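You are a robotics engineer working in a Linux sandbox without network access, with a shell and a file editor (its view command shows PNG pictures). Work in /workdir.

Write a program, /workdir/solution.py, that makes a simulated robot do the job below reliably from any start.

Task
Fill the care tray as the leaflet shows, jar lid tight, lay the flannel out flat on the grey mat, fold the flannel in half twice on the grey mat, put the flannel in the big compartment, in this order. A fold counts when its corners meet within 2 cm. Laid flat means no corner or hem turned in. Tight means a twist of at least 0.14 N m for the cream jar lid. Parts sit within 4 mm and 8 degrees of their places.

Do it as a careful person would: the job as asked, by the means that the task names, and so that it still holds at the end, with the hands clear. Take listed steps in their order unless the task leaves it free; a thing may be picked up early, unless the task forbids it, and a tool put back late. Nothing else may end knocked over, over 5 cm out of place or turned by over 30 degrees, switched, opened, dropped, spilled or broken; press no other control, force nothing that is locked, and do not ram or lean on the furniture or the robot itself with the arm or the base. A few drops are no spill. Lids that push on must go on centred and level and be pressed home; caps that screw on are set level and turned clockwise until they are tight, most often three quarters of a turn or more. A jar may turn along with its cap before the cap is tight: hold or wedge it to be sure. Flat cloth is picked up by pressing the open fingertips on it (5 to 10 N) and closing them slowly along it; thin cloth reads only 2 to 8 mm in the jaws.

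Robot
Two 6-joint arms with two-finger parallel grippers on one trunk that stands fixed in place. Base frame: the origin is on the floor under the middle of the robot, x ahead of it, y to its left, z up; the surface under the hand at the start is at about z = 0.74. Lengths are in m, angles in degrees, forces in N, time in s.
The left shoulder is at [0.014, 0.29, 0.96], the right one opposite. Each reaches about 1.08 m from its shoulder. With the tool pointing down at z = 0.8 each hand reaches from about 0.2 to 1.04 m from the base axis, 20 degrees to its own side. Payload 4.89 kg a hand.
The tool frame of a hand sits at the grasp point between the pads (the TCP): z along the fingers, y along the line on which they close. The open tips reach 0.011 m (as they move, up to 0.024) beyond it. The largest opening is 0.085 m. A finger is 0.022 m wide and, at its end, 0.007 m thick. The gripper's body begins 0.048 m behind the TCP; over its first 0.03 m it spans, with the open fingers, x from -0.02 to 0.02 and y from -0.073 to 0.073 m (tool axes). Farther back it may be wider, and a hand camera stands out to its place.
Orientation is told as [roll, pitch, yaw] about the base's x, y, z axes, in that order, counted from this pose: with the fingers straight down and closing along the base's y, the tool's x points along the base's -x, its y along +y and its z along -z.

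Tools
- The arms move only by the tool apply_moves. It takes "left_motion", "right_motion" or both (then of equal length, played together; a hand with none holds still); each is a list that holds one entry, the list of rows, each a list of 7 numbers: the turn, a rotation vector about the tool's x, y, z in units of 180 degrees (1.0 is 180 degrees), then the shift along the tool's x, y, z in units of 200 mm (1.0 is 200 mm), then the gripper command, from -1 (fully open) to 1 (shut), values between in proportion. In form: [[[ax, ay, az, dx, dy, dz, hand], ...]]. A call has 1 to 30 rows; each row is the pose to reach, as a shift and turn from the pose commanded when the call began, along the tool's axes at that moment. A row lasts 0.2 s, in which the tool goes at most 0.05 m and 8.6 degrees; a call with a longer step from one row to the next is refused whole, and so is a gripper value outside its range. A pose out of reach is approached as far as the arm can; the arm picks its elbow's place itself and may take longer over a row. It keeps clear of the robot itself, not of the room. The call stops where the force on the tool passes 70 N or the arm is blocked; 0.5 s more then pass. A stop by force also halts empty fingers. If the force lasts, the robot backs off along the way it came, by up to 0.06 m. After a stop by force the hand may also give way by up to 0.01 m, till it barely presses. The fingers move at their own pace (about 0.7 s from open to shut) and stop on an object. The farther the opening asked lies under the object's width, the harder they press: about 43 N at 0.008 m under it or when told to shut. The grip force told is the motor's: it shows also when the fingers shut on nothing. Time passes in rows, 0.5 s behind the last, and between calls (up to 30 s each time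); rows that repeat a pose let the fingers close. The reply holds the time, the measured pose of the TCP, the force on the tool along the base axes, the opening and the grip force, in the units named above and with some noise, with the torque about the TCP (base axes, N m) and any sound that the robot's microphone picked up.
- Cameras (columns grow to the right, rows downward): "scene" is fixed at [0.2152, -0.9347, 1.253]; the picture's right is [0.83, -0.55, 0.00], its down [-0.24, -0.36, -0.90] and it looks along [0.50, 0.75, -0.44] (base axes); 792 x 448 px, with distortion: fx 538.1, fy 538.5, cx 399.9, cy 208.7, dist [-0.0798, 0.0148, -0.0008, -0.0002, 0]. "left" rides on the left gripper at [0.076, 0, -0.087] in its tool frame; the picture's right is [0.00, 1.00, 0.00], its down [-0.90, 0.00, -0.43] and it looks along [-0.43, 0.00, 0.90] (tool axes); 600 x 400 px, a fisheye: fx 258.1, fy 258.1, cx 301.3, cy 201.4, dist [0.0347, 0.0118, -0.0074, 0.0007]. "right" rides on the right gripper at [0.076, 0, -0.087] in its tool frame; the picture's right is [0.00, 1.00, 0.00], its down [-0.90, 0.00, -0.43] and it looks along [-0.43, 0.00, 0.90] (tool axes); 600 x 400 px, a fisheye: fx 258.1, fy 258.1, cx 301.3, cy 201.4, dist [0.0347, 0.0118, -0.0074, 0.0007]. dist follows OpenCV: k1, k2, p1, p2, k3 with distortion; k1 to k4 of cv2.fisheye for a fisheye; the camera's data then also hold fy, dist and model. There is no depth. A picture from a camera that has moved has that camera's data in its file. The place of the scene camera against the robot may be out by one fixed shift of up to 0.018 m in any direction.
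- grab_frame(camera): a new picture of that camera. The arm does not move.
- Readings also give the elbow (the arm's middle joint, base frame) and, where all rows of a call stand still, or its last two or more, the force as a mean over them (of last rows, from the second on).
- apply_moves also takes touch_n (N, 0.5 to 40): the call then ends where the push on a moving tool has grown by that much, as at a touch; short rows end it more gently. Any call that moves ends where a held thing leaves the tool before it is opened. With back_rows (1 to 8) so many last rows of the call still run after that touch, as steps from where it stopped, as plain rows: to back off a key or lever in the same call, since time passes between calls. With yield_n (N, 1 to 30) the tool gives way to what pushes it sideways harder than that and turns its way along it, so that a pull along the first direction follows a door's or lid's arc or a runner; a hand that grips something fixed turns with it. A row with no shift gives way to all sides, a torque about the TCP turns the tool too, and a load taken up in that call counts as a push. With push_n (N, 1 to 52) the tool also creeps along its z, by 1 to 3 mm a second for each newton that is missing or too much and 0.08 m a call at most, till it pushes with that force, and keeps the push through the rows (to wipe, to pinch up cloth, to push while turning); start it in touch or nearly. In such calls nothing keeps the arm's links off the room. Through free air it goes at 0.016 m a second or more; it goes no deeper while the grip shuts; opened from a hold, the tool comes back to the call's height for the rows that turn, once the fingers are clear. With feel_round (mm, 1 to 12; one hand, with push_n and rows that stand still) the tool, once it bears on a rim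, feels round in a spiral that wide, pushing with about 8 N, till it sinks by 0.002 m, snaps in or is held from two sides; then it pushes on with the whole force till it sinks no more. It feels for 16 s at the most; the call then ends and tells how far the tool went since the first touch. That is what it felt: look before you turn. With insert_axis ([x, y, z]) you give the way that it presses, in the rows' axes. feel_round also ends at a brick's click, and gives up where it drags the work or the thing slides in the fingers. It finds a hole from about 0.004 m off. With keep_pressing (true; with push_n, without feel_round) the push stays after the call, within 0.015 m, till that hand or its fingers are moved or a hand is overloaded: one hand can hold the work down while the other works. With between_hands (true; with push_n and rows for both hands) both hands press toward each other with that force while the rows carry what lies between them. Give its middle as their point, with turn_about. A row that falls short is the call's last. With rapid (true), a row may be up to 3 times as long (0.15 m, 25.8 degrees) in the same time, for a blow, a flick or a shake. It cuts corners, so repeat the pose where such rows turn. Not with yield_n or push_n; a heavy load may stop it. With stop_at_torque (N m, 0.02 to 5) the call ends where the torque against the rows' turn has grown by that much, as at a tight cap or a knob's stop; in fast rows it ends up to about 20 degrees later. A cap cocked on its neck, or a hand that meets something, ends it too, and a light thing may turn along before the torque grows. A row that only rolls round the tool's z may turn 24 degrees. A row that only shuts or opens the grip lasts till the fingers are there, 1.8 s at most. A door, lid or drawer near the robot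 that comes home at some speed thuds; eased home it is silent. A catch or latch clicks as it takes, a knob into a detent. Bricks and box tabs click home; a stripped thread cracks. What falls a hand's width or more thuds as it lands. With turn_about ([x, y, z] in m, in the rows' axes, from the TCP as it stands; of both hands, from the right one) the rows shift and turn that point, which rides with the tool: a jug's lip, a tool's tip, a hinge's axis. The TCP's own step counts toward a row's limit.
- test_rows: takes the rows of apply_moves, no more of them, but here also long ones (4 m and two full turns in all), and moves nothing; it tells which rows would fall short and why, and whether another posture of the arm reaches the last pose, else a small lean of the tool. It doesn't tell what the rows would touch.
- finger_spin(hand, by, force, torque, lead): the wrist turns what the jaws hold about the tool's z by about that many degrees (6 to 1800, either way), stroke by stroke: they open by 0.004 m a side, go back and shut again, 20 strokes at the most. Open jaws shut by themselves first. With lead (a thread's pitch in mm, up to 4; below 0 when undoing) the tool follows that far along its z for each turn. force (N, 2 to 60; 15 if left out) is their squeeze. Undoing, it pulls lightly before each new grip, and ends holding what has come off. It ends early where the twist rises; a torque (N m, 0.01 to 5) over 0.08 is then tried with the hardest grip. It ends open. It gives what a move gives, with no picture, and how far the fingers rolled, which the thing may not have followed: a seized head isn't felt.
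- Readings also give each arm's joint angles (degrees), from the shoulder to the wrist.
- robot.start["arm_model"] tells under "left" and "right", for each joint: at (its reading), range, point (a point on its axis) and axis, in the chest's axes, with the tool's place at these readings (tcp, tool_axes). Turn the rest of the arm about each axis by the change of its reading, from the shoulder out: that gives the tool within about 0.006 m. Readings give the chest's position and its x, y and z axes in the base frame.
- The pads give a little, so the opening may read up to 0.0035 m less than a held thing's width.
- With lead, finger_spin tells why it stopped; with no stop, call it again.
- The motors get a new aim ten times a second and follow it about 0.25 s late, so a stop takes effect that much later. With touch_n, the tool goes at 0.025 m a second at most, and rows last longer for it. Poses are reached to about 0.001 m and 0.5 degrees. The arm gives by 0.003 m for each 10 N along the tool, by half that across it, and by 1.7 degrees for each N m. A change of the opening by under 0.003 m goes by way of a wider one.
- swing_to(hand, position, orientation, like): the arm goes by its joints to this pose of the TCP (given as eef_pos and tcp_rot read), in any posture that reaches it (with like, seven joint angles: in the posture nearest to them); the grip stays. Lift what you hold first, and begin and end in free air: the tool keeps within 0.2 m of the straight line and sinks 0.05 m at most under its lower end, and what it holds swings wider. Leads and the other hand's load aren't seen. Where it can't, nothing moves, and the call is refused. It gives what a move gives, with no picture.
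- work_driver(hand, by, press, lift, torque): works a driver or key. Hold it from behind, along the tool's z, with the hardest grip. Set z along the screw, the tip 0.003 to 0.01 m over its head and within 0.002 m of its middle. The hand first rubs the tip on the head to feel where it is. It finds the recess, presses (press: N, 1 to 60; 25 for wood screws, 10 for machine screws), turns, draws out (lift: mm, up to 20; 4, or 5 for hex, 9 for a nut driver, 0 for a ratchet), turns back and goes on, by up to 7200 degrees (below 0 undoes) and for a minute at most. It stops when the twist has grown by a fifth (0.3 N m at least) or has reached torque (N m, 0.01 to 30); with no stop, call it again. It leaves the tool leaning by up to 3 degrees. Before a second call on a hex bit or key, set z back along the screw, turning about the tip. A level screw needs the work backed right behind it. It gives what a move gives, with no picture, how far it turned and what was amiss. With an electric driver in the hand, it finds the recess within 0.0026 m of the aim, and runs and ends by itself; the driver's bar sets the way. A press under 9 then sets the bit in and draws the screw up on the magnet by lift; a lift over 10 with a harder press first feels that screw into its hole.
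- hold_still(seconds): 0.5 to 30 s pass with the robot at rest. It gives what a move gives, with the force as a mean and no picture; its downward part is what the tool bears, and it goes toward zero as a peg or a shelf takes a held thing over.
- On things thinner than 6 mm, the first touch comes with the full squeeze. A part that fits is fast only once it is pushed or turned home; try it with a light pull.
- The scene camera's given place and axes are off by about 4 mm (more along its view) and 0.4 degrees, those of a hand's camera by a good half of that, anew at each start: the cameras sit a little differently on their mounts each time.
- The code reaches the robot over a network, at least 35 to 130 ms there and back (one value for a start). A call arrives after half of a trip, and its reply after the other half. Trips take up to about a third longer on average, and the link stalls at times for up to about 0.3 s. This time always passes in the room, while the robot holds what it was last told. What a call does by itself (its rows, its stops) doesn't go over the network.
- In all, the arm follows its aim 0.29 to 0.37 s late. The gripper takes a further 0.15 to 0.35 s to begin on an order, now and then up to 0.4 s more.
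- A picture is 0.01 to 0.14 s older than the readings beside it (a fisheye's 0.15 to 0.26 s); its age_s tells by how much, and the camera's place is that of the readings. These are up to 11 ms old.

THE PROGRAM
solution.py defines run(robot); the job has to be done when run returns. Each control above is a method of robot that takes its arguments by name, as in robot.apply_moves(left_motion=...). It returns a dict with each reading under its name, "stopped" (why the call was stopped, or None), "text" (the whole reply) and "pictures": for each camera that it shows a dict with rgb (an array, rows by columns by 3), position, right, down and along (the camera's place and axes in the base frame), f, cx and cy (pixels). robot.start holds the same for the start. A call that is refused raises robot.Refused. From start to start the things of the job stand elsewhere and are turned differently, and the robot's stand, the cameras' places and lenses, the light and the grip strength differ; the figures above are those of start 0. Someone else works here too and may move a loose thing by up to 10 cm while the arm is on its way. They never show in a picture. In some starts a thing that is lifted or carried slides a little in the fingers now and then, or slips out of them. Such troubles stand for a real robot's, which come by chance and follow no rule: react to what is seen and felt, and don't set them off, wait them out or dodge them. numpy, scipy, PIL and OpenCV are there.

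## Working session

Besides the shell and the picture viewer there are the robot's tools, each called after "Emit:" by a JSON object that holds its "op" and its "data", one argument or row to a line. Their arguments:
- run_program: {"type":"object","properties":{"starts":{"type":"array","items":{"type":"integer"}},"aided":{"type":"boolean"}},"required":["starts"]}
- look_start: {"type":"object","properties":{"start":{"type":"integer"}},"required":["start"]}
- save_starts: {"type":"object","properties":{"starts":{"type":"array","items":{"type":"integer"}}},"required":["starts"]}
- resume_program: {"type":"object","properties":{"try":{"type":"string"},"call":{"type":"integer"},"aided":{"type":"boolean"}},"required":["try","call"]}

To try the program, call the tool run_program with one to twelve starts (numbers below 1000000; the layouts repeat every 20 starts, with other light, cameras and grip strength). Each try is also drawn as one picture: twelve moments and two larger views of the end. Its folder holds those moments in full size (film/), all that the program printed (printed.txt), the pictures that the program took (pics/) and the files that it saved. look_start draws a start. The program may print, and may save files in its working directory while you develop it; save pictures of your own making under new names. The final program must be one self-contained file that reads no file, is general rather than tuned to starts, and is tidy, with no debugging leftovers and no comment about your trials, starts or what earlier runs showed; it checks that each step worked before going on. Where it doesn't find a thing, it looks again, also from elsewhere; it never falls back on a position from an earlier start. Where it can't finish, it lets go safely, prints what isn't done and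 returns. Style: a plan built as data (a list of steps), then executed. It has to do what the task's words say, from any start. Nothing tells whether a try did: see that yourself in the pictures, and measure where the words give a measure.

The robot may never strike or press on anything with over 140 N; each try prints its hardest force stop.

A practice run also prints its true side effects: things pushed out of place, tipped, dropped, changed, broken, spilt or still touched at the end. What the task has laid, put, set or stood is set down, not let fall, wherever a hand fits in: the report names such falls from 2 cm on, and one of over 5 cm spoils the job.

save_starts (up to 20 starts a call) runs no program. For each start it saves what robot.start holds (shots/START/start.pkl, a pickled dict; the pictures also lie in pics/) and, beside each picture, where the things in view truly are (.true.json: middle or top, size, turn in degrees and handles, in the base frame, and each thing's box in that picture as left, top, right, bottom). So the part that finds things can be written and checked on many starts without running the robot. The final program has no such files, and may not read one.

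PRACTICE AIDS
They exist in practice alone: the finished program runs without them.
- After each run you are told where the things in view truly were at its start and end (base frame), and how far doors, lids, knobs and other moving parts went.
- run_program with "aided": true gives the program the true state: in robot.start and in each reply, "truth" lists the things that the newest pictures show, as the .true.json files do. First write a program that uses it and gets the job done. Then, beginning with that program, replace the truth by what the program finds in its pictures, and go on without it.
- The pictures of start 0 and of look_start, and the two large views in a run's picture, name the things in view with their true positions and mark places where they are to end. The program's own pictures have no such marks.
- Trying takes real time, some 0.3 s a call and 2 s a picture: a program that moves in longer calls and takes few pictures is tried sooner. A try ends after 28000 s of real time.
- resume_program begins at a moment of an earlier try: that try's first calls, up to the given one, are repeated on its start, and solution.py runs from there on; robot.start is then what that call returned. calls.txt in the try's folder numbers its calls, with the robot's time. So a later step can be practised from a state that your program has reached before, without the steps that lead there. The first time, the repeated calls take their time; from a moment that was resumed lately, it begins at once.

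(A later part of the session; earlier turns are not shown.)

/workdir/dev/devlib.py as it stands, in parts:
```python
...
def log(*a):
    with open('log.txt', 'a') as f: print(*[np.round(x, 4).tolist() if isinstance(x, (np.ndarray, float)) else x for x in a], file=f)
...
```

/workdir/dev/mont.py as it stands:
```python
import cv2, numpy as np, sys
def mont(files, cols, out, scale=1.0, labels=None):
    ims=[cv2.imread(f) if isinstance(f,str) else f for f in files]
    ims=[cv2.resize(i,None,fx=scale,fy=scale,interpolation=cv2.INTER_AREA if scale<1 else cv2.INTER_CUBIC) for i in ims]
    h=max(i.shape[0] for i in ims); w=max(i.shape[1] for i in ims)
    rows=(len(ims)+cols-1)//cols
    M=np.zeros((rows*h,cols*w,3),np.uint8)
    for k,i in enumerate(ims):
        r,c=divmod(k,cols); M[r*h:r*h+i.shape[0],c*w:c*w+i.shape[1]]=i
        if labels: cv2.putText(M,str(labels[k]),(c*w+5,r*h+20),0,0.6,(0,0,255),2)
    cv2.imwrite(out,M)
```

Emit:
{"op": "run_program", "data": {
  "starts": [20,21,23,24,25,26,28,30,32,34,35,38],
  "aided": true
}}

```text
start 20: the program ran to its end; ended at 771 s after 273 calls; force stops 0; side effects: none; picture: runs/017_start20/film.png
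truly, at the start (base frame, m): care tray middle [0.859, -0.38, 0.756], turned -175.0 degrees; black polish tin middle [0.532, -0.501, 0.751], turned 137.0 degrees; brown polish tin middle [0.39, -0.377, 0.751], turned -32.0 degrees; suede block middle [0.604, -0.297, 0.753], turned -93.0 degrees; horsehair brush middle [0.678, -0.524, 0.756], turned -179.0 degrees; shoe cream jar middle [0.683, -0.407, 0.762], turned 66.0 degrees; cream jar lid middle [0.658, -0.208, 0.747], turned -106.0 degrees; flannel middle [0.67, 0.299, 0.759], its own corners [[0.569, 0.283, 0.743], [0.67, 0.268, 0.741], [0.777, 0.274, 0.741], [0.64, 0.371, 0.741]], 24% lying open; grey mat top [0.628, 0.045, 0.742], turned -90.0 degrees; big compartment top [0.852, -0.308, 0.746], turned -175.0 degrees; leaflet middle [0.892, 0.071, 0.873], turned -89.0 degrees; heel trim middle [0.601, -0.653, 0.756], turned -90.0 degrees; heel lift middle [0.685, -0.653, 0.752], turned -90.0 degrees; heel block middle [0.517, -0.653, 0.754], turned -90.0 degrees
truly, at the end (base frame, m): care tray middle [0.859, -0.38, 0.756], turned -175.0 degrees; black polish tin middle [0.532, -0.501, 0.751], turned 137.0 degrees; brown polish tin middle [0.39, -0.377, 0.751], turned -32.0 degrees; suede block middle [0.604, -0.297, 0.753], turned -93.0 degrees; horsehair brush middle [0.678, -0.524, 0.756], turned -179.0 degrees; shoe cream jar middle [0.683, -0.407, 0.762], turned 66.0 degrees; cream jar lid middle [0.658, -0.208, 0.747], turned -106.0 degrees; flannel middle [0.863, -0.314, 0.757], its own corners [[0.788, -0.288, 0.749], [0.831, -0.285, 0.75], [0.8, -0.256, 0.75], [0.796, -0.254, 0.759]], 25% lying open; grey mat top [0.628, 0.045, 0.742], turned -90.0 degrees; big compartment top [0.852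, -0.308, 0.746], turned -175.0 degrees; right blue pump middle [0.579, 0.587, 0.781], turned -180.0 degrees; left blue pump middle [0.668, 0.587, 0.781], turned -180.0 degrees; pulp toe form middle [0.756, 0.566, 0.755], turned -180.0 degrees; drying sachet middle [0.756, 0.475, 0.748], turned -90.0 degrees; leaflet middle [0.892, 0.071, 0.873], turned -89.0 degrees; heel tip middle [0.769, -0.653, 0.758], turned -90.0 degrees

start 21: the program ran to its end; ended at 1147 s after 383 calls; force stops 0; side effects: none; picture: runs/017_start21/film.png
truly, at the start (base frame, m): care tray middle [0.606, -0.196, 0.756], turned -88.0 degrees; black polish tin middle [0.585, -0.341, 0.751], turned -90.0 degrees; brown polish tin middle [0.746, -0.432, 0.751], turned 10.0 degrees; suede block middle [0.607, -0.442, 0.753], turned -165.0 degrees; horsehair brush middle [0.704, -0.35, 0.756], turned -16.0 degrees; shoe cream jar middle [0.825, -0.324, 0.762], turned 128.0 degrees; cream jar lid middle [0.521, -0.509, 0.747], turned -135.0 degrees; flannel middle [0.676, 0.332, 0.758], its own corners [[0.576, 0.344, 0.741], [0.675, 0.302, 0.741], [0.76, 0.264, 0.744], [0.683, 0.407, 0.741]], 25% lying open; grey mat top [0.678, 0.095, 0.742], turned -90.0 degrees; big compartment top [0.534, -0.199, 0.746], turned -88.0 degrees; heel trim middle [0.651, -0.603, 0.756], turned -90.0 degrees; heel block middle [0.567, -0.603, 0.754], turned -90.0 degrees; heel lift middle [0.735, -0.603, 0.752], turned -90.0 degrees; heel tip middle [0.819, -0.603, 0.758], turned -90.0 degrees; steel shank middle [0.618, -0.681, 0.772], turned -90.0 degrees; cork filler middle [0.743, -0.681, 0.755], turned -90.0 degrees
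truly, at the end (base frame, m): care tray middle [0.606, -0.196, 0.756], turned -88.0 degrees; black polish tin middle [0.585, -0.341, 0.751], turned -90.0 degrees; brown polish tin middle [0.746, -0.432, 0.751], turned 10.0 degrees; suede block middle [0.607, -0.442, 0.753], turned -165.0 degrees; horsehair brush middle [0.704, -0.35, 0.756], turned -16.0 degrees; shoe cream jar middle [0.825, -0.324, 0.762], turned 128.0 degrees; cream jar lid middle [0.521, -0.509, 0.747], turned -135.0 degrees; flannel middle [0.675, 0.136, 0.747], its own corners [[0.8, 0.274, 0.743], [0.571, 0.22, 0.743], [0.58, 0.023, 0.743], [0.781, 0.03, 0.754]], 86% lying open; grey mat top [0.678, 0.095, 0.742], turned -90.0 degrees; big compartment top [0.534, -0.199, 0.746], turned -88.0 degrees; right blue pump middle [0.629, 0.637, 0.781], turned -180.0 degrees; left blue pump middle [0.718, 0.637, 0.781], turned -180.0 degrees; drying sachet middle [0.806, 0.525, 0.748], turned -90.0 degrees; leaflet middle [0.947, 0.12, 0.873], turned -90.0 degrees; pulp toe form middle [0.806, 0.616, 0.755], turned -180.0 degrees; pulp toe form middle [0.806, 0.716, 0.755], turned -180.0 degrees
TROUBLE the folded flannel was not caught

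start 23: the program ran to its end; ended at 997 s after 334 calls; force stops 0; side effects: none; picture: runs/017_start23/film.png
truly, at the start (base frame, m): care tray middle [0.682, -0.304, 0.756], turned -89.0 degrees; black polish tin middle [0.432, -0.412, 0.751], turned 48.0 degrees; brown polish tin middle [0.594, -0.578, 0.751], turned -95.0 degrees; suede block middle [0.7, -0.592, 0.753], turned 53.0 degrees; horsehair brush middle [0.735, -0.507, 0.756], turned -15.0 degrees; shoe cream jar middle [0.985, -0.354, 0.762], turned 102.0 degrees; cream jar lid middle [0.845, -0.573, 0.747], turned -156.0 degrees; flannel middle [0.737, 0.224, 0.757], its own corners [[0.638, 0.228, 0.744], [0.723, 0.189, 0.741], [0.832, 0.16, 0.743], [0.72, 0.274, 0.741]], 25% lying open; grey mat top [0.728, -0.005, 0.742], turned -90.0 degrees; big compartment top [0.61, -0.305, 0.746], turned -89.0 degrees
truly, at the end (base frame, m): care tray middle [0.682, -0.304, 0.756], turned -89.0 degrees; black polish tin middle [0.432, -0.412, 0.751], turned 48.0 degrees; brown polish tin middle [0.594, -0.578, 0.751], turned -95.0 degrees; suede block middle [0.7, -0.592, 0.753], turned 53.0 degrees; horsehair brush middle [0.735, -0.507, 0.756], turned -15.0 degrees; shoe cream jar middle [0.985, -0.354, 0.762], turned 102.0 degrees; cream jar lid middle [0.845, -0.573, 0.747], turned -156.0 degrees; flannel middle [0.627, -0.24, 0.755], its own corners [[0.567, -0.12, 0.743], [0.561, -0.133, 0.754], [0.578, -0.367, 0.749], [0.608, -0.358, 0.747]], 44% lying open; grey mat top [0.728, -0.005, 0.742], turned -90.0 degrees; big compartment top [0.61, -0.305, 0.746], turned -89.0 degrees; right blue pump middle [0.679, 0.536, 0.781], turned 180.0 degrees; left blue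 pump middle [0.768, 0.536, 0.781], turned 180.0 degrees; heel block middle [0.617, -0.703, 0.754], turned -90.0 degrees; heel trim middle [0.701, -0.703, 0.756], turned -90.0 degrees

start 24: the program crashed; ended at 849 s after 302 calls; force stops 0; side effects: none; picture: runs/017_start24/film.png
truly, at the start (base frame, m): care tray middle [0.743, -0.176, 0.756], turned -90.0 degrees; black polish tin middle [0.415, -0.23, 0.751], turned -91.0 degrees; brown polish tin middle [0.913, -0.408, 0.751], turned -96.0 degrees; suede block middle [0.819, -0.429, 0.753], turned -97.0 degrees; horsehair brush middle [0.484, -0.439, 0.756], turned -147.0 degrees; shoe cream jar middle [0.661, -0.383, 0.762], turned 11.0 degrees; cream jar lid middle [0.861, -0.339, 0.747], turned -174.0 degrees; flannel middle [0.73, 0.397, 0.753], its own corners [[0.619, 0.367, 0.747], [0.734, 0.355, 0.741], [0.838, 0.38, 0.741], [0.737, 0.518, 0.741]], 30% lying open; grey mat top [0.728, 0.145, 0.742], turned -90.0 degrees; big compartment top [0.671, -0.177, 0.746], turned -90.0 degrees; heel block middle [0.617, -0.553, 0.754], turned -90.0 degrees; steel shank middle [0.667, -0.631, 0.772], turned -90.0 degrees
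truly, at the end (base frame, m): care tray middle [0.743, -0.176, 0.756], turned -90.0 degrees; black polish tin middle [0.415, -0.23, 0.751], turned -91.0 degrees; brown polish tin middle [0.913, -0.408, 0.751], turned -96.0 degrees; suede block middle [0.819, -0.429, 0.753], turned -97.0 degrees; horsehair brush middle [0.484, -0.439, 0.756], turned -147.0 degrees; shoe cream jar middle [0.661, -0.383, 0.762], turned 11.0 degrees; cream jar lid middle [0.861, -0.339, 0.747], turned -174.0 degrees; flannel middle [0.679, -0.137, 0.767], its own corners [[0.694, -0.159, 0.76], [0.738, -0.017, 0.744], [0.556, -0.094, 0.745], [0.606, -0.217, 0.756]], 44% lying open; grey mat top [0.728, 0.145, 0.742], turned -90.0 degrees; big compartment top [0.671, -0.177, 0.746], turned -90.0 degrees; right blue pump middle [0.679, 0.686, 0.781], turned 180.0 degrees; left blue pump middle [0.768, 0.686, 0.781], turned 180.0 degrees; heel trim middle [0.701, -0.553, 0.756], turned -90.0 degrees; heel lift middle [0.785, -0.553, 0.752], turned -90.0 degrees; heel block middle [0.617, -0.553, 0.754], turned -90.0 degrees; leaflet middle [0.99, 0.155, 0.873], turned -89.0 degrees
Traceback (most recent call last):
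  File "solution.py", line 1039, in run
    stow(job)
    ~~~~^^^^^
  File "solution.py", line 956, in stow
    show(job, spot_cloth([view], middle, 0.19, TABLE + 0.014), "stowed")
    ~~~~^^^^^^^^^^^^^^^^^^^^^^^^^^^^^^^^^^^^^^^^^^^^^^^^^^^^^^^^^^^^^^^^
  File "solution.py", line 999, in show
    ch = cloth.chart; im = chart_image(ch); t = job.arms.robot.truth.get('flannel')
         ^^^^^^^^^^^
AttributeError: 'NoneType' object has no attribute 'chart'

start 25: the program ran to its end; ended at 494 s after 185 calls; force stops 0; side effects: none; picture: runs/017_start25/film.png
truly, at the start (base frame, m): care tray middle [0.674, -0.254, 0.756], turned -99.0 degrees; black polish tin middle [0.961, -0.513, 0.751], turned -45.0 degrees; brown polish tin middle [0.74, -0.529, 0.751], turned -77.0 degrees; suede block middle [0.894, -0.427, 0.753], turned -27.0 degrees; horsehair brush middle [0.758, -0.426, 0.756], turned -171.0 degrees; shoe cream jar middle [0.956, -0.366, 0.762], turned -9.0 degrees; cream jar lid middle [0.631, -0.463, 0.747], turned -158.0 degrees; flannel middle [0.797, 0.316, 0.754], its own corners [[0.697, 0.268, 0.741], [0.805, 0.264, 0.741], [0.912, 0.301, 0.741], [0.788, 0.404, 0.743]], 33% lying open; grey mat top [0.778, 0.045, 0.742], turned -90.0 degrees; big compartment top [0.603, -0.242, 0.746], turned -99.0 degrees; heel block middle [0.667, -0.653, 0.754], turned -90.0 degrees; heel trim middle [0.751, -0.653, 0.756], turned -90.0 degrees; heel lift middle [0.835, -0.653, 0.752], turned -90.0 degrees; steel shank middle [0.717, -0.731, 0.772], turned -90.0 degrees
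truly, at the end (base frame, m): care tray middle [0.674, -0.254, 0.756], turned -99.0 degrees; black polish tin middle [0.961, -0.513, 0.751], turned -45.0 degrees; brown polish tin middle [0.74, -0.529, 0.751], turned -77.0 degrees; suede block middle [0.894, -0.427, 0.753], turned -27.0 degrees; horsehair brush middle [0.758, -0.426, 0.756], turned -171.0 degrees; shoe cream jar middle [0.956, -0.366, 0.762], turned -9.0 degrees; cream jar lid middle [0.631, -0.463, 0.747], turned -158.0 degrees; flannel middle [0.622, -0.214, 0.763], its own corners [[0.649, -0.096, 0.776], [0.678, -0.153, 0.749], [0.526, -0.211, 0.748], [0.524, -0.198, 0.747]], 31% lying open; grey mat top [0.778, 0.045, 0.742], turned -90.0 degrees; big compartment top [0.603, -0.242, 0.746], turned -99.0 degrees; right blue pump middle [0.729, 0.586, 0.781], turned 180.0 degrees; left blue pump middle [0.818, 0.586, 0.781], turned 180.0 degrees; heel block middle [0.667, -0.653, 0.754], turned -90.0 degrees

start 26: the program ran to its end; ended at 936 s after 342 calls; force stops 0; side effects: none; picture: runs/017_start26/film.png
truly, at the start (base frame, m): care tray middle [0.648, -0.305, 0.756], turned -90.0 degrees; black polish tin middle [0.649, -0.553, 0.751], turned -160.0 degrees; brown polish tin middle [0.491, -0.607, 0.751], turned 75.0 degrees; suede block middle [0.509, -0.496, 0.753], turned 22.0 degrees; horsehair brush middle [0.621, -0.476, 0.756], turned 12.0 degrees; shoe cream jar middle [0.887, -0.401, 0.762], turned 19.0 degrees; cream jar lid middle [0.358, -0.338, 0.747], turned 45.0 degrees; flannel middle [0.587, 0.249, 0.756], its own corners [[0.46, 0.22, 0.741], [0.575, 0.203, 0.741], [0.696, 0.224, 0.741], [0.539, 0.331, 0.741]], 33% lying open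; grey mat top [0.628, -0.005, 0.742], turned -90.0 degrees; big compartment top [0.576, -0.305, 0.746], turned -90.0 degrees; heel trim middle [0.601, -0.703, 0.756], turned -90.0 degrees; leaflet middle [0.897, 0.02, 0.873], turned -90.0 degrees; heel lift middle [0.685, -0.703, 0.752], turned -90.0 degrees; heel block middle [0.517, -0.703, 0.754], turned -90.0 degrees; heel tip middle [0.769, -0.703, 0.758], turned -90.0 degrees
truly, at the end (base frame, m): care tray middle [0.648, -0.305, 0.756], turned -90.0 degrees; black polish tin middle [0.649, -0.553, 0.751], turned -160.0 degrees; brown polish tin middle [0.491, -0.607, 0.751], turned 75.0 degrees; suede block middle [0.509, -0.496, 0.753], turned 22.0 degrees; horsehair brush middle [0.621, -0.476, 0.756], turned 12.0 degrees; shoe cream jar middle [0.887, -0.401, 0.762], turned 19.0 degrees; cream jar lid middle [0.358, -0.338, 0.747], turned 45.0 degrees; flannel middle [0.574, -0.236, 0.758], its own corners [[0.452, -0.12, 0.747], [0.573, -0.274, 0.747], [0.587, -0.315, 0.758], [0.674, -0.146, 0.746]], 64% lying open; grey mat top [0.628, -0.005, 0.742], turned -90.0 degrees; big compartment top [0.576, -0.305, 0.746], turned -90.0 degrees; right blue pump middle [0.579, 0.536, 0.781], turned 180.0 degrees; left blue pump middle [0.668, 0.536, 0.781], turned 180.0 degrees; pulp toe form middle [0.756, 0.516, 0.755], turned -180.0 degrees; drying sachet middle [0.756, 0.425, 0.748], turned -90.0 degrees; pulp toe form middle [0.756, 0.616, 0.755], turned -180.0 degrees; shoe stick middle [0.823, 0.515, 0.759], turned -180.0 degrees

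start 28: the program ran to its end; ended at 1161 s after 398 calls; force stops 0; side effects: none; picture: runs/017_start28/film.png
truly, at the start (base frame, m): care tray middle [0.648, -0.155, 0.756], turned -90.0 degrees; black polish tin middle [0.351, -0.261, 0.751], turned 175.0 degrees; brown polish tin middle [0.476, -0.451, 0.751], turned 13.0 degrees; suede block middle [0.907, -0.282, 0.753], turned -49.0 degrees; horsehair brush middle [0.481, -0.357, 0.756], turned -178.0 degrees; shoe cream jar middle [0.652, -0.329, 0.762], turned 5.0 degrees; cream jar lid middle [0.625, -0.42, 0.747], turned 41.0 degrees; flannel middle [0.603, 0.386, 0.759], its own corners [[0.502, 0.413, 0.741], [0.597, 0.354, 0.741], [0.683, 0.308, 0.743], [0.634, 0.463, 0.741]], 26% lying open; grey mat top [0.628, 0.145, 0.742], turned -90.0 degrees; big compartment top [0.576, -0.155, 0.746], turned -90.0 degrees; heel block middle [0.517, -0.553, 0.754], turned -90.0 degrees; heel trim middle [0.601, -0.553, 0.756], turned -90.0 degrees; heel lift middle [0.685, -0.553, 0.752], turned -90.0 degrees; steel shank middle [0.567, -0.631, 0.772], turned -90.0 degrees; heel tip middle [0.769, -0.553, 0.758], turned -90.0 degrees
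truly, at the end (base frame, m): care tray middle [0.648, -0.155, 0.756], turned -90.0 degrees; black polish tin middle [0.351, -0.261, 0.751], turned 175.0 degrees; brown polish tin middle [0.476, -0.451, 0.751], turned 13.0 degrees; suede block middle [0.907, -0.282, 0.753], turned -49.0 degrees; horsehair brush middle [0.481, -0.357, 0.756], turned -178.0 degrees; shoe cream jar middle [0.652, -0.329, 0.762], turned 5.0 degrees; cream jar lid middle [0.625, -0.42, 0.747], turned 41.0 degrees; flannel middle [0.572, -0.093, 0.762], its own corners [[0.58, -0.145, 0.764], [0.52, -0.171, 0.75], [0.46, -0.017, 0.753], [0.626, 0.003, 0.753]], 44% lying open; grey mat top [0.628, 0.145, 0.742], turned -90.0 degrees; big compartment top [0.576, -0.155, 0.746], turned -90.0 degrees; right blue pump middle [0.579, 0.686, 0.781], turned 180.0 degrees; left blue pump middle [0.668, 0.686, 0.781], turned 180.0 degrees; pulp toe form middle [0.756, 0.666, 0.755], turned -180.0 degrees; drying sachet middle [0.756, 0.575, 0.748], turned -90.0 degrees; pulp toe form middle [0.756, 0.766, 0.755], turned -180.0 degrees; shoe stick middle [0.823, 0.665, 0.759], turned -180.0 degrees

start 30: the program ran to its end; ended at 921 s after 333 calls; force stops 0; side effects: none; picture: runs/017_start30/film.png
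truly, at the start (base frame, m): care tray middle [0.682, -0.25, 0.756], turned -91.0 degrees; black polish tin middle [0.652, -0.46, 0.751], turned -117.0 degrees; brown polish tin middle [0.69, -0.56, 0.751], turned 166.0 degrees; suede block middle [0.899, -0.513, 0.753], turned -180.0 degrees; horsehair brush middle [0.393, -0.385, 0.756], turned 15.0 degrees; shoe cream jar middle [0.83, -0.396, 0.762], turned -109.0 degrees; cream jar lid middle [0.777, -0.49, 0.747], turned -97.0 degrees; flannel middle [0.735, 0.324, 0.756], its own corners [[0.634, 0.346, 0.744], [0.722, 0.289, 0.741], [0.829, 0.265, 0.741], [0.745, 0.393, 0.741]], 27% lying open; grey mat top [0.728, 0.045, 0.742], turned -90.0 degrees; big compartment top [0.61, -0.249, 0.746], turned -91.0 degrees; heel trim middle [0.701, -0.653, 0.756], turned -90.0 degrees; heel block middle [0.617, -0.653, 0.754], turned -90.0 degrees; heel lift middle [0.785, -0.653, 0.752], turned -90.0 degrees; heel tip middle [0.869, -0.653, 0.758], turned -90.0 degrees; steel shank middle [0.667, -0.731, 0.772], turned -90.0 degrees
truly, at the end (base frame, m): care tray middle [0.682, -0.25, 0.756], turned -91.0 degrees; black polish tin middle [0.652, -0.46, 0.751], turned -117.0 degrees; brown polish tin middle [0.69, -0.56, 0.751], turned 166.0 degrees; suede block middle [0.899, -0.513, 0.753], turned -180.0 degrees; horsehair brush middle [0.393, -0.385, 0.756], turned 15.0 degrees; shoe cream jar middle [0.83, -0.396, 0.762], turned -109.0 degrees; cream jar lid middle [0.777, -0.49, 0.747], turned -97.0 degrees; flannel middle [0.625, -0.171, 0.758], its own corners [[0.522, -0.04, 0.745], [0.764, -0.087, 0.749], [0.605, -0.254, 0.747], [0.612, -0.209, 0.759]], 63% lying open; grey mat top [0.728, 0.045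, 0.742], turned -90.0 degrees; big compartment top [0.61, -0.249, 0.746], turned -91.0 degrees; right blue pump middle [0.679, 0.586, 0.781], turned 180.0 degrees; left blue pump middle [0.768, 0.586, 0.781], turned 180.0 degrees; heel block middle [0.617, -0.653, 0.754], turned -90.0 degrees; heel trim middle [0.701, -0.653, 0.756], turned -90.0 degrees

start 32: the program ran to its end; ended at 1188 s after 414 calls; force stops 0; side effects: none; picture: runs/017_start32/film.png
truly, at the start (base frame, m): care tray middle [0.798, -0.205, 0.756], turned -90.0 degrees; black polish tin middle [0.767, -0.367, 0.751], turned 158.0 degrees; brown polish tin middle [0.521, -0.3, 0.751], turned 127.0 degrees; suede block middle [0.988, -0.432, 0.753], turned 141.0 degrees; horsehair brush middle [0.594, -0.516, 0.756], turned -163.0 degrees; shoe cream jar middle [0.878, -0.42, 0.762], turned -119.0 degrees; cream jar lid middle [0.93, -0.504, 0.747], turned -144.0 degrees; flannel middle [0.772, 0.358, 0.758], its own corners [[0.678, 0.367, 0.741], [0.777, 0.324, 0.741], [0.867, 0.305, 0.741], [0.765, 0.423, 0.742]], 26% lying open; grey mat top [0.778, 0.095, 0.742], turned -90.0 degrees; big compartment top [0.726, -0.205, 0.746], turned -90.0 degrees; heel block middle [0.667, -0.603, 0.754], turned -90.0 degrees; heel trim middle [0.751, -0.603, 0.756], turned -90.0 degrees; heel lift middle [0.835, -0.603, 0.752], turned -90.0 degrees; steel shank middle [0.717, -0.681, 0.772], turned -90.0 degrees; parts board middle [0.793, -0.685, 0.765], turned -90.0 degrees; heel tip middle [0.919, -0.603, 0.758], turned -90.0 degrees
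truly, at the end (base frame, m): care tray middle [0.798, -0.205, 0.756], turned -90.0 degrees; black polish tin middle [0.767, -0.367, 0.751], turned 158.0 degrees; brown polish tin middle [0.521, -0.3, 0.751], turned 127.0 degrees; suede block middle [0.988, -0.432, 0.753], turned 141.0 degrees; horsehair brush middle [0.594, -0.516, 0.756], turned -163.0 degrees; shoe cream jar middle [0.878, -0.42, 0.762], turned -119.0 degrees; cream jar lid middle [0.93, -0.504, 0.747], turned -144.0 degrees; flannel middle [0.732, -0.144, 0.761], its own corners [[0.773, -0.03, 0.743], [0.686, -0.027, 0.743], [0.707, -0.205, 0.751], [0.713, -0.153, 0.757]], 42% lying open; grey mat top [0.778, 0.095, 0.742], turned -90.0 degrees; big compartment top [0.726, -0.205, 0.746], turned -90.0 degrees; right blue pump middle [0.729, 0.636, 0.781], turned 180.0 degrees; heel trim middle [0.751, -0.603, 0.756], turned -90.0 degrees; left blue pump middle [0.818, 0.636, 0.781], turned 180.0 degrees; leaflet middle [1.047, 0.12, 0.873], turned -90.0 degrees; heel lift middle [0.835, -0.603, 0.752], turned -90.0 degrees; heel block middle [0.667, -0.603, 0.754], turned -90.0 degrees

start 34: the program ran to its end; ended at 369 s after 142 calls; force stops 1, the hardest at 70 N; side effects: ct cloth is still touched; picture: runs/017_start34/film.png
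truly, at the start (base frame, m): care tray middle [0.73, -0.163, 0.756], turned -90.0 degrees; black polish tin middle [0.513, -0.265, 0.751], turned -98.0 degrees; brown polish tin middle [0.512, -0.367, 0.751], turned -177.0 degrees; suede block middle [0.683, -0.38, 0.753], turned 38.0 degrees; horsehair brush middle [0.782, -0.412, 0.756], turned 45.0 degrees; shoe cream jar middle [0.606, -0.4, 0.762], turned 75.0 degrees; cream jar lid middle [0.875, -0.317, 0.747], turned -125.0 degrees; flannel middle [0.715, 0.414, 0.756], its own corners [[0.634, 0.448, 0.749], [0.708, 0.386, 0.741], [0.797, 0.343, 0.741], [0.729, 0.5, 0.741]], 24% lying open; grey mat top [0.728, 0.145, 0.742], turned -90.0 degrees; big compartment top [0.658, -0.163, 0.746], turned -90.0 degrees; heel block middle [0.617, -0.553, 0.754], turned -90.0 degrees
truly, at the end (base frame, m): care tray middle [0.73, -0.163, 0.756], turned -90.0 degrees; black polish tin middle [0.513, -0.265, 0.751], turned -98.0 degrees; brown polish tin middle [0.512, -0.367, 0.751], turned -177.0 degrees; suede block middle [0.683, -0.38, 0.753], turned 38.0 degrees; horsehair brush middle [0.782, -0.412, 0.756], turned 45.0 degrees; shoe cream jar middle [0.606, -0.4, 0.762], turned 75.0 degrees; cream jar lid middle [0.875, -0.317, 0.747], turned -125.0 degrees; flannel middle [0.785, 0.192, 0.786], its own corners [[0.751, 0.231, 0.743], [0.775, 0.229, 0.743], [0.803, 0.241, 0.743], [0.81, 0.258, 0.743]], 15% lying open; grey mat top [0.728, 0.145, 0.742], turned -90.0 degrees; big compartment top [0.658, -0.163, 0.746], turned -90.0 degrees; leaflet middle [0.995, 0.161, 0.873], turned -90.0 degrees; drying sachet middle [0.856, 0.575, 0.748], turned -90.0 degrees
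TROUBLE the hands cannot get clear

start 35: the program ran to its end; ended at 887 s after 318 calls; force stops 1, the hardest at 70 N; side effects: ct cloth is still touched; picture: runs/017_start35/film.png
truly, at the start (base frame, m): care tray middle [0.704, -0.166, 0.756], turned -91.0 degrees; black polish tin middle [0.621, -0.421, 0.751], turned -35.0 degrees; brown polish tin middle [0.346, -0.308, 0.751], turned -13.0 degrees; suede block middle [0.809, -0.439, 0.753], turned -7.0 degrees; horsehair brush middle [0.422, -0.203, 0.756], turned 56.0 degrees; shoe cream jar middle [0.686, -0.311, 0.762], turned 42.0 degrees; cream jar lid middle [0.472, -0.3, 0.747], turned 64.0 degrees; flannel middle [0.693, 0.438, 0.757], its own corners [[0.594, 0.442, 0.742], [0.685, 0.391, 0.741], [0.789, 0.385, 0.741], [0.716, 0.522, 0.741]], 27% lying open; grey mat top [0.678, 0.145, 0.742], turned -90.0 degrees; big compartment top [0.632, -0.165, 0.746], turned -91.0 degrees; leaflet middle [0.942, 0.18, 0.873], turned -89.0 degrees; drying sachet middle [0.806, 0.575, 0.748], turned -90.0 degrees
truly, at the end (base frame, m): care tray middle [0.704, -0.166, 0.756], turned -91.0 degrees; black polish tin middle [0.621, -0.421, 0.751], turned -35.0 degrees; brown polish tin middle [0.346, -0.308, 0.751], turned -13.0 degrees; suede block middle [0.809, -0.439, 0.753], turned -7.0 degrees; horsehair brush middle [0.422, -0.203, 0.756], turned 56.0 degrees; shoe cream jar middle [0.686, -0.311, 0.762], turned 42.0 degrees; cream jar lid middle [0.472, -0.3, 0.747], turned 64.0 degrees; flannel middle [0.731, 0.186, 0.788], its own corners [[0.735, 0.259, 0.746], [0.749, 0.255, 0.744], [0.735, 0.225, 0.743], [0.697, 0.223, 0.751]], 14% lying open; grey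 mat top [0.678, 0.145, 0.742], turned -90.0 degrees; big compartment top [0.632, -0.165, 0.746], turned -91.0 degrees; leaflet middle [0.952, 0.177, 0.873], turned -91.0 degrees; drying sachet middle [0.806, 0.575, 0.748], turned -90.0 degrees
TROUBLE the hands cannot get clear

start 38: the program ran to its end; ended at 1159 s after 404 calls; force stops 0; side effects: none; picture: runs/017_start38/film.png
truly, at the start (base frame, m): care tray middle [0.698, -0.255, 0.756], turned -90.0 degrees; black polish tin middle [0.443, -0.33, 0.751], turned 129.0 degrees; brown polish tin middle [0.471, -0.477, 0.751], turned 80.0 degrees; suede block middle [0.901, -0.528, 0.753], turned 121.0 degrees; horsehair brush middle [0.663, -0.436, 0.756], turned 169.0 degrees; shoe cream jar middle [0.931, -0.319, 0.762], turned -36.0 degrees; cream jar lid middle [0.756, -0.566, 0.747], turned 57.0 degrees; flannel middle [0.717, 0.319, 0.757], its own corners [[0.612, 0.338, 0.743], [0.708, 0.295, 0.741], [0.802, 0.247, 0.741], [0.726, 0.395, 0.741]], 26% lying open; grey mat top [0.678, 0.045, 0.742], turned -90.0 degrees; big compartment top [0.626, -0.255, 0.746], turned -90.0 degrees; heel block middle [0.567, -0.653, 0.754], turned -90.0 degrees; heel trim middle [0.651, -0.653, 0.756], turned -90.0 degrees; heel lift middle [0.735, -0.653, 0.752], turned -90.0 degrees
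truly, at the end (base frame, m): care tray middle [0.698, -0.255, 0.756], turned -90.0 degrees; black polish tin middle [0.443, -0.33, 0.751], turned 129.0 degrees; brown polish tin middle [0.471, -0.477, 0.751], turned 80.0 degrees; suede block middle [0.901, -0.528, 0.753], turned 121.0 degrees; horsehair brush middle [0.663, -0.436, 0.756], turned 169.0 degrees; shoe cream jar middle [0.931, -0.319, 0.762], turned -36.0 degrees; cream jar lid middle [0.756, -0.566, 0.747], turned 57.0 degrees; flannel middle [0.634, -0.205, 0.761], its own corners [[0.668, -0.064, 0.757], [0.664, -0.231, 0.754], [0.565, -0.294, 0.756], [0.573, -0.133, 0.749]], 43% lying open; grey mat top [0.678, 0.045, 0.742], turned -90.0 degrees; big compartment top [0.626, -0.255, 0.746], turned -90.0 degrees; right blue pump middle [0.629, 0.587, 0.781], turned -180.0 degrees; left blue pump middle [0.718, 0.587, 0.781], turned -180.0 degrees; pulp toe form middle [0.806, 0.566, 0.755], turned -180.0 degrees; drying sachet middle [0.806, 0.475, 0.748], turned -90.0 degrees; heel trim middle [0.651, -0.653, 0.756], turned -90.0 degrees; leaflet middle [0.944, 0.075, 0.873], turned -90.0 degrees
```

```bash
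cd /workdir; cat > dev/story.py <<'E'
import sys,re,glob
for d in sorted(glob.glob(f'/workdir/runs/{sys.argv[1]}_start*')):
    out=[]
    for l in open(d+'/log.txt'):
        w=l.split()
        if not w: continue
        if w[0]=='SHOW':
            if w[2] in('FLAT','fold1','fold2','stowed'): out.append('['+' '.join(w[2:w.index('FL')] if 'FL' in w else w[2:])+']')
            else: out.append(w[3][2:]+'('+w[2]+')')
        elif w[0]=='SPREAD': out[-1]+=('N' if w[1]=='True' else 'R')+('+' if float(w[2])>0 else '-')
        elif w[0]=='MISSED': out[-1]+='x'
        elif w[0]=='BLOCKED': out[-1]+='!slip' if 'left the tool' in l else '!force' if '70 N' in l else '!short' if 'fell short' in l else '!'+l[8:40]
        elif w[0] in('TROUBLE','CYCLE'): out.append('\n    '+l.strip()[:60])
        elif w[0]=='LOC': out.append(l[10:].strip().replace(' ',''))
    print(d[-2:],' '.join(out))
E
python3 dev/story.py 017
```

```text
20 
    CYCLE 0.01 0 .24(inf) .44(6.4)R+ .92(1.9)x .91(3.2)R+ .94(2.8)x .92(4.0)R+ .95(3.4)R+ .94(3.9)R+ .95(3.9)R+ .98(2.9)R+ .97(2.8)R+ .96(2.7)R+ .97(2.2)R+ .97(1.1)x .95(2.5)N+ .97(0.4)!slipx 
    TROUBLE the flannel does not lie flat 
    CYCLE 0.013 0 .92(1.9)N- .98(2.1)N+ .98(1.1)N- [FLAT s1.01 o0.96] [[-127,7,-7],[-130,-16,-2],[126,3,-2],[131,6,9]][268.0,127.0] [fold1 s0.52 o0.48 gap 12 23] [[-24,20,-3],[-3,-16,-8],[14,-5,4],[12,1,7]][142.0,138.0] [fold2 s0.29 o0.27 gap 46] [stowed s0.29 o0.25 gap 47]
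21 
    CYCLE 0.013 0 .26(inf) .39(4.6)R+ .77(2.7)R+ .91(2.5)N- .97(1.9)x .97(4.1)R+ .01(2.1)x .01(2.9)R+ .97(0.9)x .95(2.7)x .94(5.1)x .93(6.7)N+ .95(0.6)x .94(5.4)N- .92(5.6)N- .88(7.3)R+ 
    TROUBLE the flannel does not lie flat 
    CYCLE 0.01 0 .93(2.7)N- .94(3.9)R+ .67(inf) .54(5.6)R+ .77(2.2)N+ .77(1.9)N+ .75(4.0)!slipx .57(3.1)N+ .73(3.4)R+ .93(2.7)N+ .95(3.8)R+ .91(1.9)N- .91(4.0)R+ .97(2.7)N+ .98(2.7)R+ .53(4.1)R+ 
    TROUBLE the flannel does not lie flat 
    TROUBLE the folded flannel was not caught
23 
    CYCLE 0.013 15 .25(inf) .34(4.8)R+ .62(1.1)x .61(5.0)x .60(6.0)!slipx .41(5.8)R+ .78(4.8)R+ .86(5.8)R+ .94(2.9)R+ .97(2.8)R+ .92(2.4)R+ .44(inf) .35(4.0)R+ .45(inf) .39(4.7)R+ .57(4.9)R+ 
    TROUBLE the flannel does not lie flat 
    CYCLE 0.01 15 .93(2.6)x .94(2.9)N- .97(3.0)N- .94(3.5)N- .98(4.1)N- .96(4.4)N- .98(4.2)R+ .00(2.1)R+ .99(2.6)N- [FLAT s1.01 o0.95] 
    TROUBLE the left hand fell short [stowed s0.46 o0.44 gap 247]
24 
    CYCLE 0.01 0 .32(5.1)R+ .96(0.8)N- .37(4.2)R+ .86(2.1)N- [FLAT s1.01 o0.96] [[-130,5,-1],[-132,3,-1],[135,6,0],[127,-14,1]][264.0,132.0] [fold1 s0.52 o0.50 gap 3 21] [[-26,51,3],[-4,-36,-3],[36,-22,1],[-5,6,0]][152.0,141.0] [fold2 s0.31 o0.29 gap 96] 
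    CYCLE 0.013 0 .30(inf)!slipx .30(inf) .38(5.2)R+ .85(2.5)N- .99(2.0)R+ .00(1.3)R+ .98(1.6)x .99(2.5)R+ .97(2.1)N- .97(3.2)N+ .97(2.7)R+ .99(3.7)R+ .94(3.2)R+ .93(4.1)R+ .89(2.9)R+ .91(2.9)N- 
    TROUBLE the flannel does not lie flat
25 
    CYCLE 0.013 0 .35(15.2) .49(3.7)R+ .65(1.0)N- .99(1.1)x .00(3.5)N- [FLAT s1.02 o0.96] [[133,1,-3],[-134,-3,2],[-128,0,3],[129,2,-2]][265.0,133.0] [fold1 s0.53 o0.51 gap 4 5] [[33,2,2],[7,-45,-6],[-27,15,9],[-13,28,-6]][149.0,139.0] [fold2 s0.31 o0.28 gap 76] 
    CYCLE 0.01 0 .30(inf) .38(5.2)R+ .71(2.3)N- [FLAT s1.00 o0.96] [[132,1,-4],[-121,-12,-1],[-135,5,8],[124,5,-2]][264.0,133.0] [fold1 s0.53 o0.50 gap 9 24] [[29,-4,23],[16,-46,-9],[-29,18,-2],[-15,33,-11]][154.0,137.0] [fold2 s0.32 o0.29 gap 84] [stowed s0.35 o0.31 gap 170]
26 
    CYCLE 0.01 15 .34(15.3) .44(4.5)R+ .50(5.3)R+ .39(4.2)R+ .88(1.3)R+ .00(1.2)x .99(2.9)!slipx .98(5.5)N- [FLAT s1.01 o0.95] [[139,-11,0],[123,12,1],[-138,-2,1],[-125,0,0]][274.0,135.0] [fold1 s0.55 o0.52 gap 13 28] [[41,-32,2],[-9,32,-3],[-21,37,-3],[-12,-38,6]][147.0,139.0] [fold2 s0.31 o0.29 gap 92] 
    CYCLE 0.013 15 .30(inf) .46(4.4)R+ .40(inf) .43(7.1)R+ .64(3.9)R+ .97(3.2)R+ .98(2.9)!slipx .48(4.0)R+ .90(2.6)N+ .95(1.7)R+ .96(2.6)N+ .98(1.1)x .98(2.7)N+ .98(3.3)!slipx .96(3.2)x .96(5.6)R+ 
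    TROUBLE the flannel does not lie flat [stowed s0.67 o0.64 gap 237]
28 
    CYCLE 0.01 0 .27(inf) .40(4.4)R+ .97(0.8)N- .97(1.4)x .96(3.5)R+ .96(0.3)!slipx .93(3.4)N- .95(4.3)N- .94(4.8)N- .90(5.5)!slipx .42(3.9)R+ .73(2.7)R+ .84(2.4)N+ .89(2.4)N- .91(3.3)N- .89(4.3)N- 
    TROUBLE the flannel does not lie flat 
    CYCLE 0.013 0 .88(2.7)!slipx .87(4.4)R+ .92(3.8)R+ .97(3.0)N+ .98(2.9)R+ .98(3.9)R+ .91(2.8)R+ .91(1.9)N+ .94(1.3)N- .97(3.7)R+ .95(2.4)N- .92(3.4)R+ .97(2.0)N- .96(1.3)N+ .97(3.6)R+ .95(2.1)R+ 
    TROUBLE the flannel does not lie flat [stowed s0.46 o0.44 gap 203]
30 
    CYCLE 0.01 15 .28(inf) .35(7.6)R+ .41(10.1) .42(11.0) .36(7.8)R+ .54(3.5)!slipx .59(1.5)R+ .00(2.0)R+ .99(1.3)N- .96(1.3)N+ .00(1.3)x .99(3.1)N+ .96(4.4)!slipx .40(5.6)R+ .71(3.9)N+ .77(19.2) 
    TROUBLE the flannel does not lie flat 
    CYCLE 0.013 15 .55(3.8)R+ .71(3.3)N- .90(3.4)R+ .98(2.5)!slipx .40(9.3) .36(inf) .41(8.0)R+ .72(2.8)N- .99(2.6)N+ [FLAT s1.02 o0.94] 
    TROUBLE stopped in row 4 (left hand): the held thing left th [stowed s0.62 o0.63 gap 246]
32 
    CYCLE 0.01 0 .27(inf) .38(7.1)R+ .52(2.7)R+ .85(1.9)N- .95(1.1)!slipx .96(2.9)!slipx .92(6.0)N- .85(2.7)N+ .94(5.3)R+ .93(2.0)N- .96(2.2)N+ .99(5.1)N+ .99(3.3)R+ .95(2.2)N- [FLAT s1.00 o0.94] [[141,-10,-4],[-124,3,-6],[-132,0,-6],[115,6,18]][268.0,136.0] [fold1 s0.54 o0.51 gap 8 37] [[41,-90,-3],[-17,-23,-8],[-4,51,-1],[-20,61,13]][148.0,156.0] [fold2 s0.34 o0.32 gap 163] 
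    CYCLE 0.013 0 .33(inf) .48(5.9)R+ .72(2.2)R+ .96(2.2)N- .96(3.3)R+ .94(1.1)N+ .94(2.2)!slipx .93(4.2)R+ .96(2.4)!slipx .54(4.6)R+ .63(3.8)R+ .64(3.7)R+ .62(3.8)R+ .00(3.3)R+ .97(1.6)x .99(5.2)!slipx 
    TROUBLE the flannel does not lie flat [stowed s0.41 o0.42 gap 187]
34 
    CYCLE 0.01 15 .25(inf) .31(4.0)R+ .50(3.3)x .49(7.8)R+ .98(1.7)R+ .03(0.6)x .03(2.9)R+ .02(1.8)N- [FLAT s1.01 o0.96] [[-133,1,-3],[-131,1,-4],[135,2,-4],[128,-4,11]][266.0,132.0] [fold1 s0.53 o0.50 gap 2 17] 
    TROUBLE the left hand fell short!force!short!short!short 
    TROUBLE the hands cannot get clear
35 
    CYCLE 0.013 15 .28(inf) .46(5.1)x .46(7.9)!slipx .47(11.8) .36(2.2)R+ .51(4.7)!slipx .51(6.3)R+ .52(3.7)R+ .90(2.3)N- .98(3.0)R+ .94(3.4)R+ .99(3.0)R+ .91(2.2)N- .99(3.6)R+ .94(3.6)R+ .93(3.1)R+ 
    TROUBLE the flannel does not lie flat 
    CYCLE 0.01 15 .87(2.7)N+ .94(1.3)N- .01(1.4)!slipx .93(3.6)!slipx .95(4.5)N+ .96(4.9)R+ .94(1.5)N- [FLAT s1.02 o0.96] [[128,4,6],[129,-4,-3],[-133,-2,2],[-124,2,-4]][267.0,131.0] [fold1 s0.53 o0.50 gap 11 11] 
    TROUBLE stopped in row 25 (right hand): the force on the too!short!short!short!short 
    TROUBLE the hands cannot get clear
38 
    CYCLE 0.01 15 .26(inf) .34(4.6)R+ .54(2.2)R+ .92(1.8)N- .96(2.5)x .93(2.2)N- .93(4.6)R+ .98(1.9)!slipx .43(6.5)R+ .59(2.8)R+ .94(1.2)N- .96(3.6)R+ .98(3.1)R+ .93(2.2)R+ .88(2.1)R+ .88(2.7)N+ 
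    TROUBLE the flannel does not lie flat 
    CYCLE 0.013 15 .86(2.3)R+ .94(2.9)N+ .96(1.5)N- .97(2.4)N+ .95(1.0)N- .94(2.7)x .94(3.6)N- .94(5.0)N- .93(4.6)N+ .99(1.0)N- .96(3.3)R+ .92(2.9)R+ .91(2.1)R+ .94(2.7)x .97(3.0)R+ .85(0.9)N- 
    TROUBLE the flannel does not lie flat [stowed s0.44 o0.43 gap 252]
```

```bash
cd /workdir && cat > dev/pick.py <<'E'
import sys, glob; sys.path.insert(0,'/workdir/dev')
from mont import *
# usage: pick.py RUN cols scale s:a-b s:c ...
run=sys.argv[1]; ims=[]; lab=[]
for it in sys.argv[4:]:
    s,r=it.split(':'); r=[int(x) for x in r.split('-')]
    for k in range(r[0],r[-1]+1):
        f=f'/workdir/runs/{run}_start{s}/c{k:02d}.png'
        if glob.glob(f): ims.append(f); lab.append(f'{s}:{k}')
mont(ims,int(sys.argv[2]),'/workdir/view/a.png',float(sys.argv[3]),lab)
E
python3 dev/pick.py 017 6 0.75 20:19-21 24:4-6 25:5-7 25:11-13 26:8-10 32:14-16
```

```text
(no output)
```

View /workdir/view/a.png

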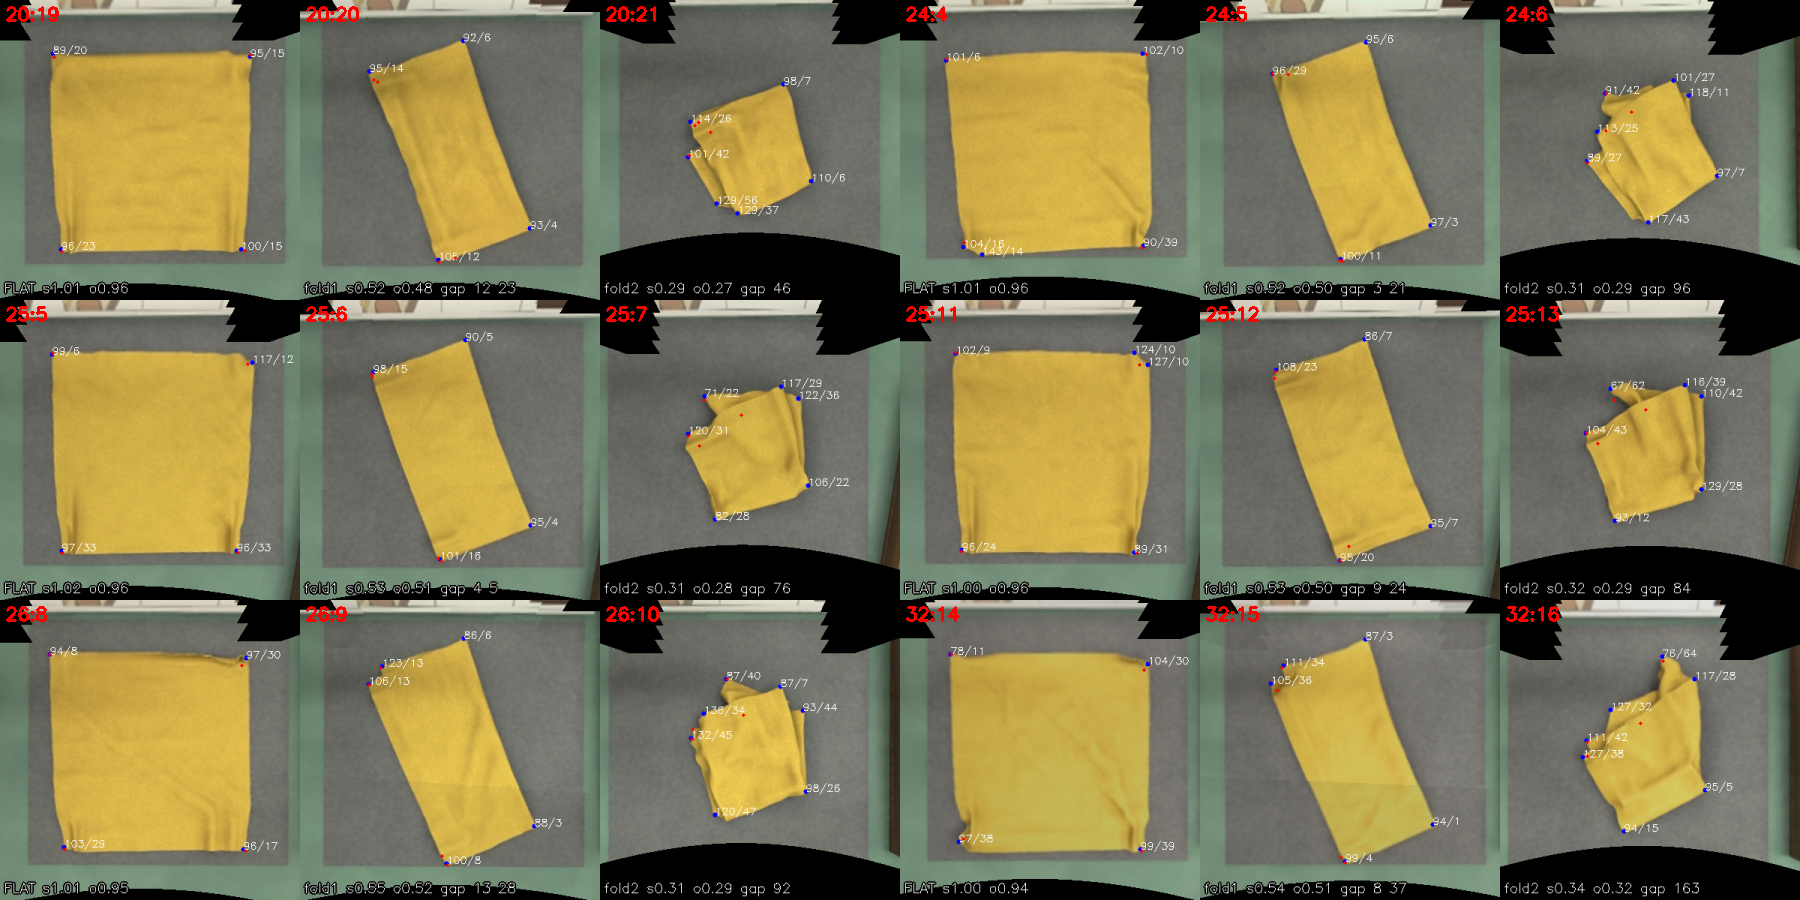

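```bash
cd /workdir && python3 dev/pick.py 017 6 0.75 20:2-13 28:2-13; grep -n -A12 "SHOW .* fold1" runs/017_start25/log.txt | cut -c1-250 | head -14;  grep -B12 "SHOW .* fold2" runs/017_start25/log.txt | cut -c1-250 | head -7
```

```text
103:SHOW 83 fold1 s0.53 o0.51 gap 4 5 FL [[0.873, 0.153, 0.744], [0.623, 0.06, 0.749], [0.627, 0.064, 0.75], [0.869, 0.152, 0.745]] open 0.51 top 0.752
104-#84 apply t=225  l [0.7649, 0.1067, 0.8696] [-0.2, 0.1, -160.4] F[-0.2, 0.4, -0.1] w0.0335
105-#85 apply t=227  l [0.7607, 0.1048, 0.7796] [0.2, 0.1, -160.4] F[0.2, -0.9, -0.8] w0.0335
106-#86 apply t=228  l [0.7662, 0.1082, 0.7682] [0.2, 0.1, -160.4] F[0.8, 0.6, -1.1] w0.0335
107-#87 apply t=230 {'push_n': 7} l [0.7721, 0.0931, 0.768] [0.1, 0.2, -160.6] F[-0.6, 2.6, 8.5] w0.0024
108-#88 apply t=232  l [0.7677, 0.1023, 0.7702] [29.8, -0.5, -160.5] F[0.4, -0.5, 0.0] w0.0024
109-#89 apply t=236  r [0.8013, 0.0006, 0.8654] [-0.1, 0.2, 19.4] F[0.1, 0.8, -0.4] w0.0341
110-#90 apply t=237  r [0.8027, 0.0025, 0.7836] [0.1, -0.3, 19.8] F[0.6, 0.0, 0.0] w0.0340
111-#91 apply t=238  r [0.7984, 0.0022, 0.7687] [0.0, 0.2, 19.4] F[-0.3, -0.2, -0.7] w0.0340
112-#92 apply t=241 {'push_n': 7} r [0.794, 0.0165, 0.768] [-0.2, -0.2, 19.3] F[1.5, -5.8, 7.3] w0.0082
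113-#93 apply t=243  r [0.7971, 0.0072, 0.7698] [30.2, 0.1, 19.7] F[0.9, 0.3, 0.2] w0.0018
114-#94 apply t=245  l [0.7644, 0.1114, 0.8053] [54.8, 0.3, -160.1] F[-0.1, -0.5, 0.0] w0.0024 r [0.8006, -0.0008, 0.804] [54.9, 0.2, 19.7] F[0.1, 1.1, 0.3] w0.0018
115-#95 apply t=247 {'touch_n': 1.5} l [0.7636, 0.1169, 0.8045] [54.9, 0.3, -160.1] F[-0.1, -1.0, 0.5] w0.0024 r [0.8012, -0.0061, 0.805] [54.9, 0.2, 19.7] F[-0.1, 1.0, -0.3] w0.0018 stopped in row 8 (left hand): touch
--
#92 apply t=241 {'push_n': 7} r [0.794, 0.0165, 0.768] [-0.2, -0.2, 19.3] F[1.5, -5.8, 7.3] w0.0082
#93 apply t=243  r [0.7971, 0.0072, 0.7698] [30.2, 0.1, 19.7] F[0.9, 0.3, 0.2] w0.0018
#94 apply t=245  l [0.7644, 0.1114, 0.8053] [54.8, 0.3, -160.1] F[-0.1, -0.5, 0.0] w0.0024 r [0.8006, -0.0008, 0.804] [54.9, 0.2, 19.7] F[0.1, 1.1, 0.3] w0.0018
#95 apply t=247 {'touch_n': 1.5} l [0.7636, 0.1169, 0.8045] [54.9, 0.3, -160.1] F[-0.1, -1.0, 0.5] w0.0024 r [0.8012, -0.0061, 0.805] [54.9, 0.2, 19.7] F[-0.1, 1.0, -0.3] w0.0018 stopped in row 8 (left hand): touch
#96 apply t=250  l [0.8634, 0.1419, 0.9079] [55.3, -0.1, -160.6] F[0.0, -1.0, -1.3] w0.0024 r [0.8968, 0.0197, 0.9085] [57.0, -12.0, 19.5] F[0.7, 0.5, -0.4] w0.0018
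#97 apply t=254  l [0.6959, 0.0797, 0.7794] [44.8, -0.1, -160.4] F[-0.9, -0.9, 1.0] w0.0024 r [0.7323, -0.0367, 0.7779] [44.7, 0.1, 19.4] F[0.1, 0.7, -0.7] w0.0018
#98 apply t=256  l [0.6843, 0.1118, 0.7928] [44.9, -0.1, -160.4] F[-0.1, 1.3, -0.4] w0.0185 r [0.7441, -0.0703, 0.7911] [44.7, 0.1, 19.4] F[-0.1, 0.6, -0.2] w0.0181
```

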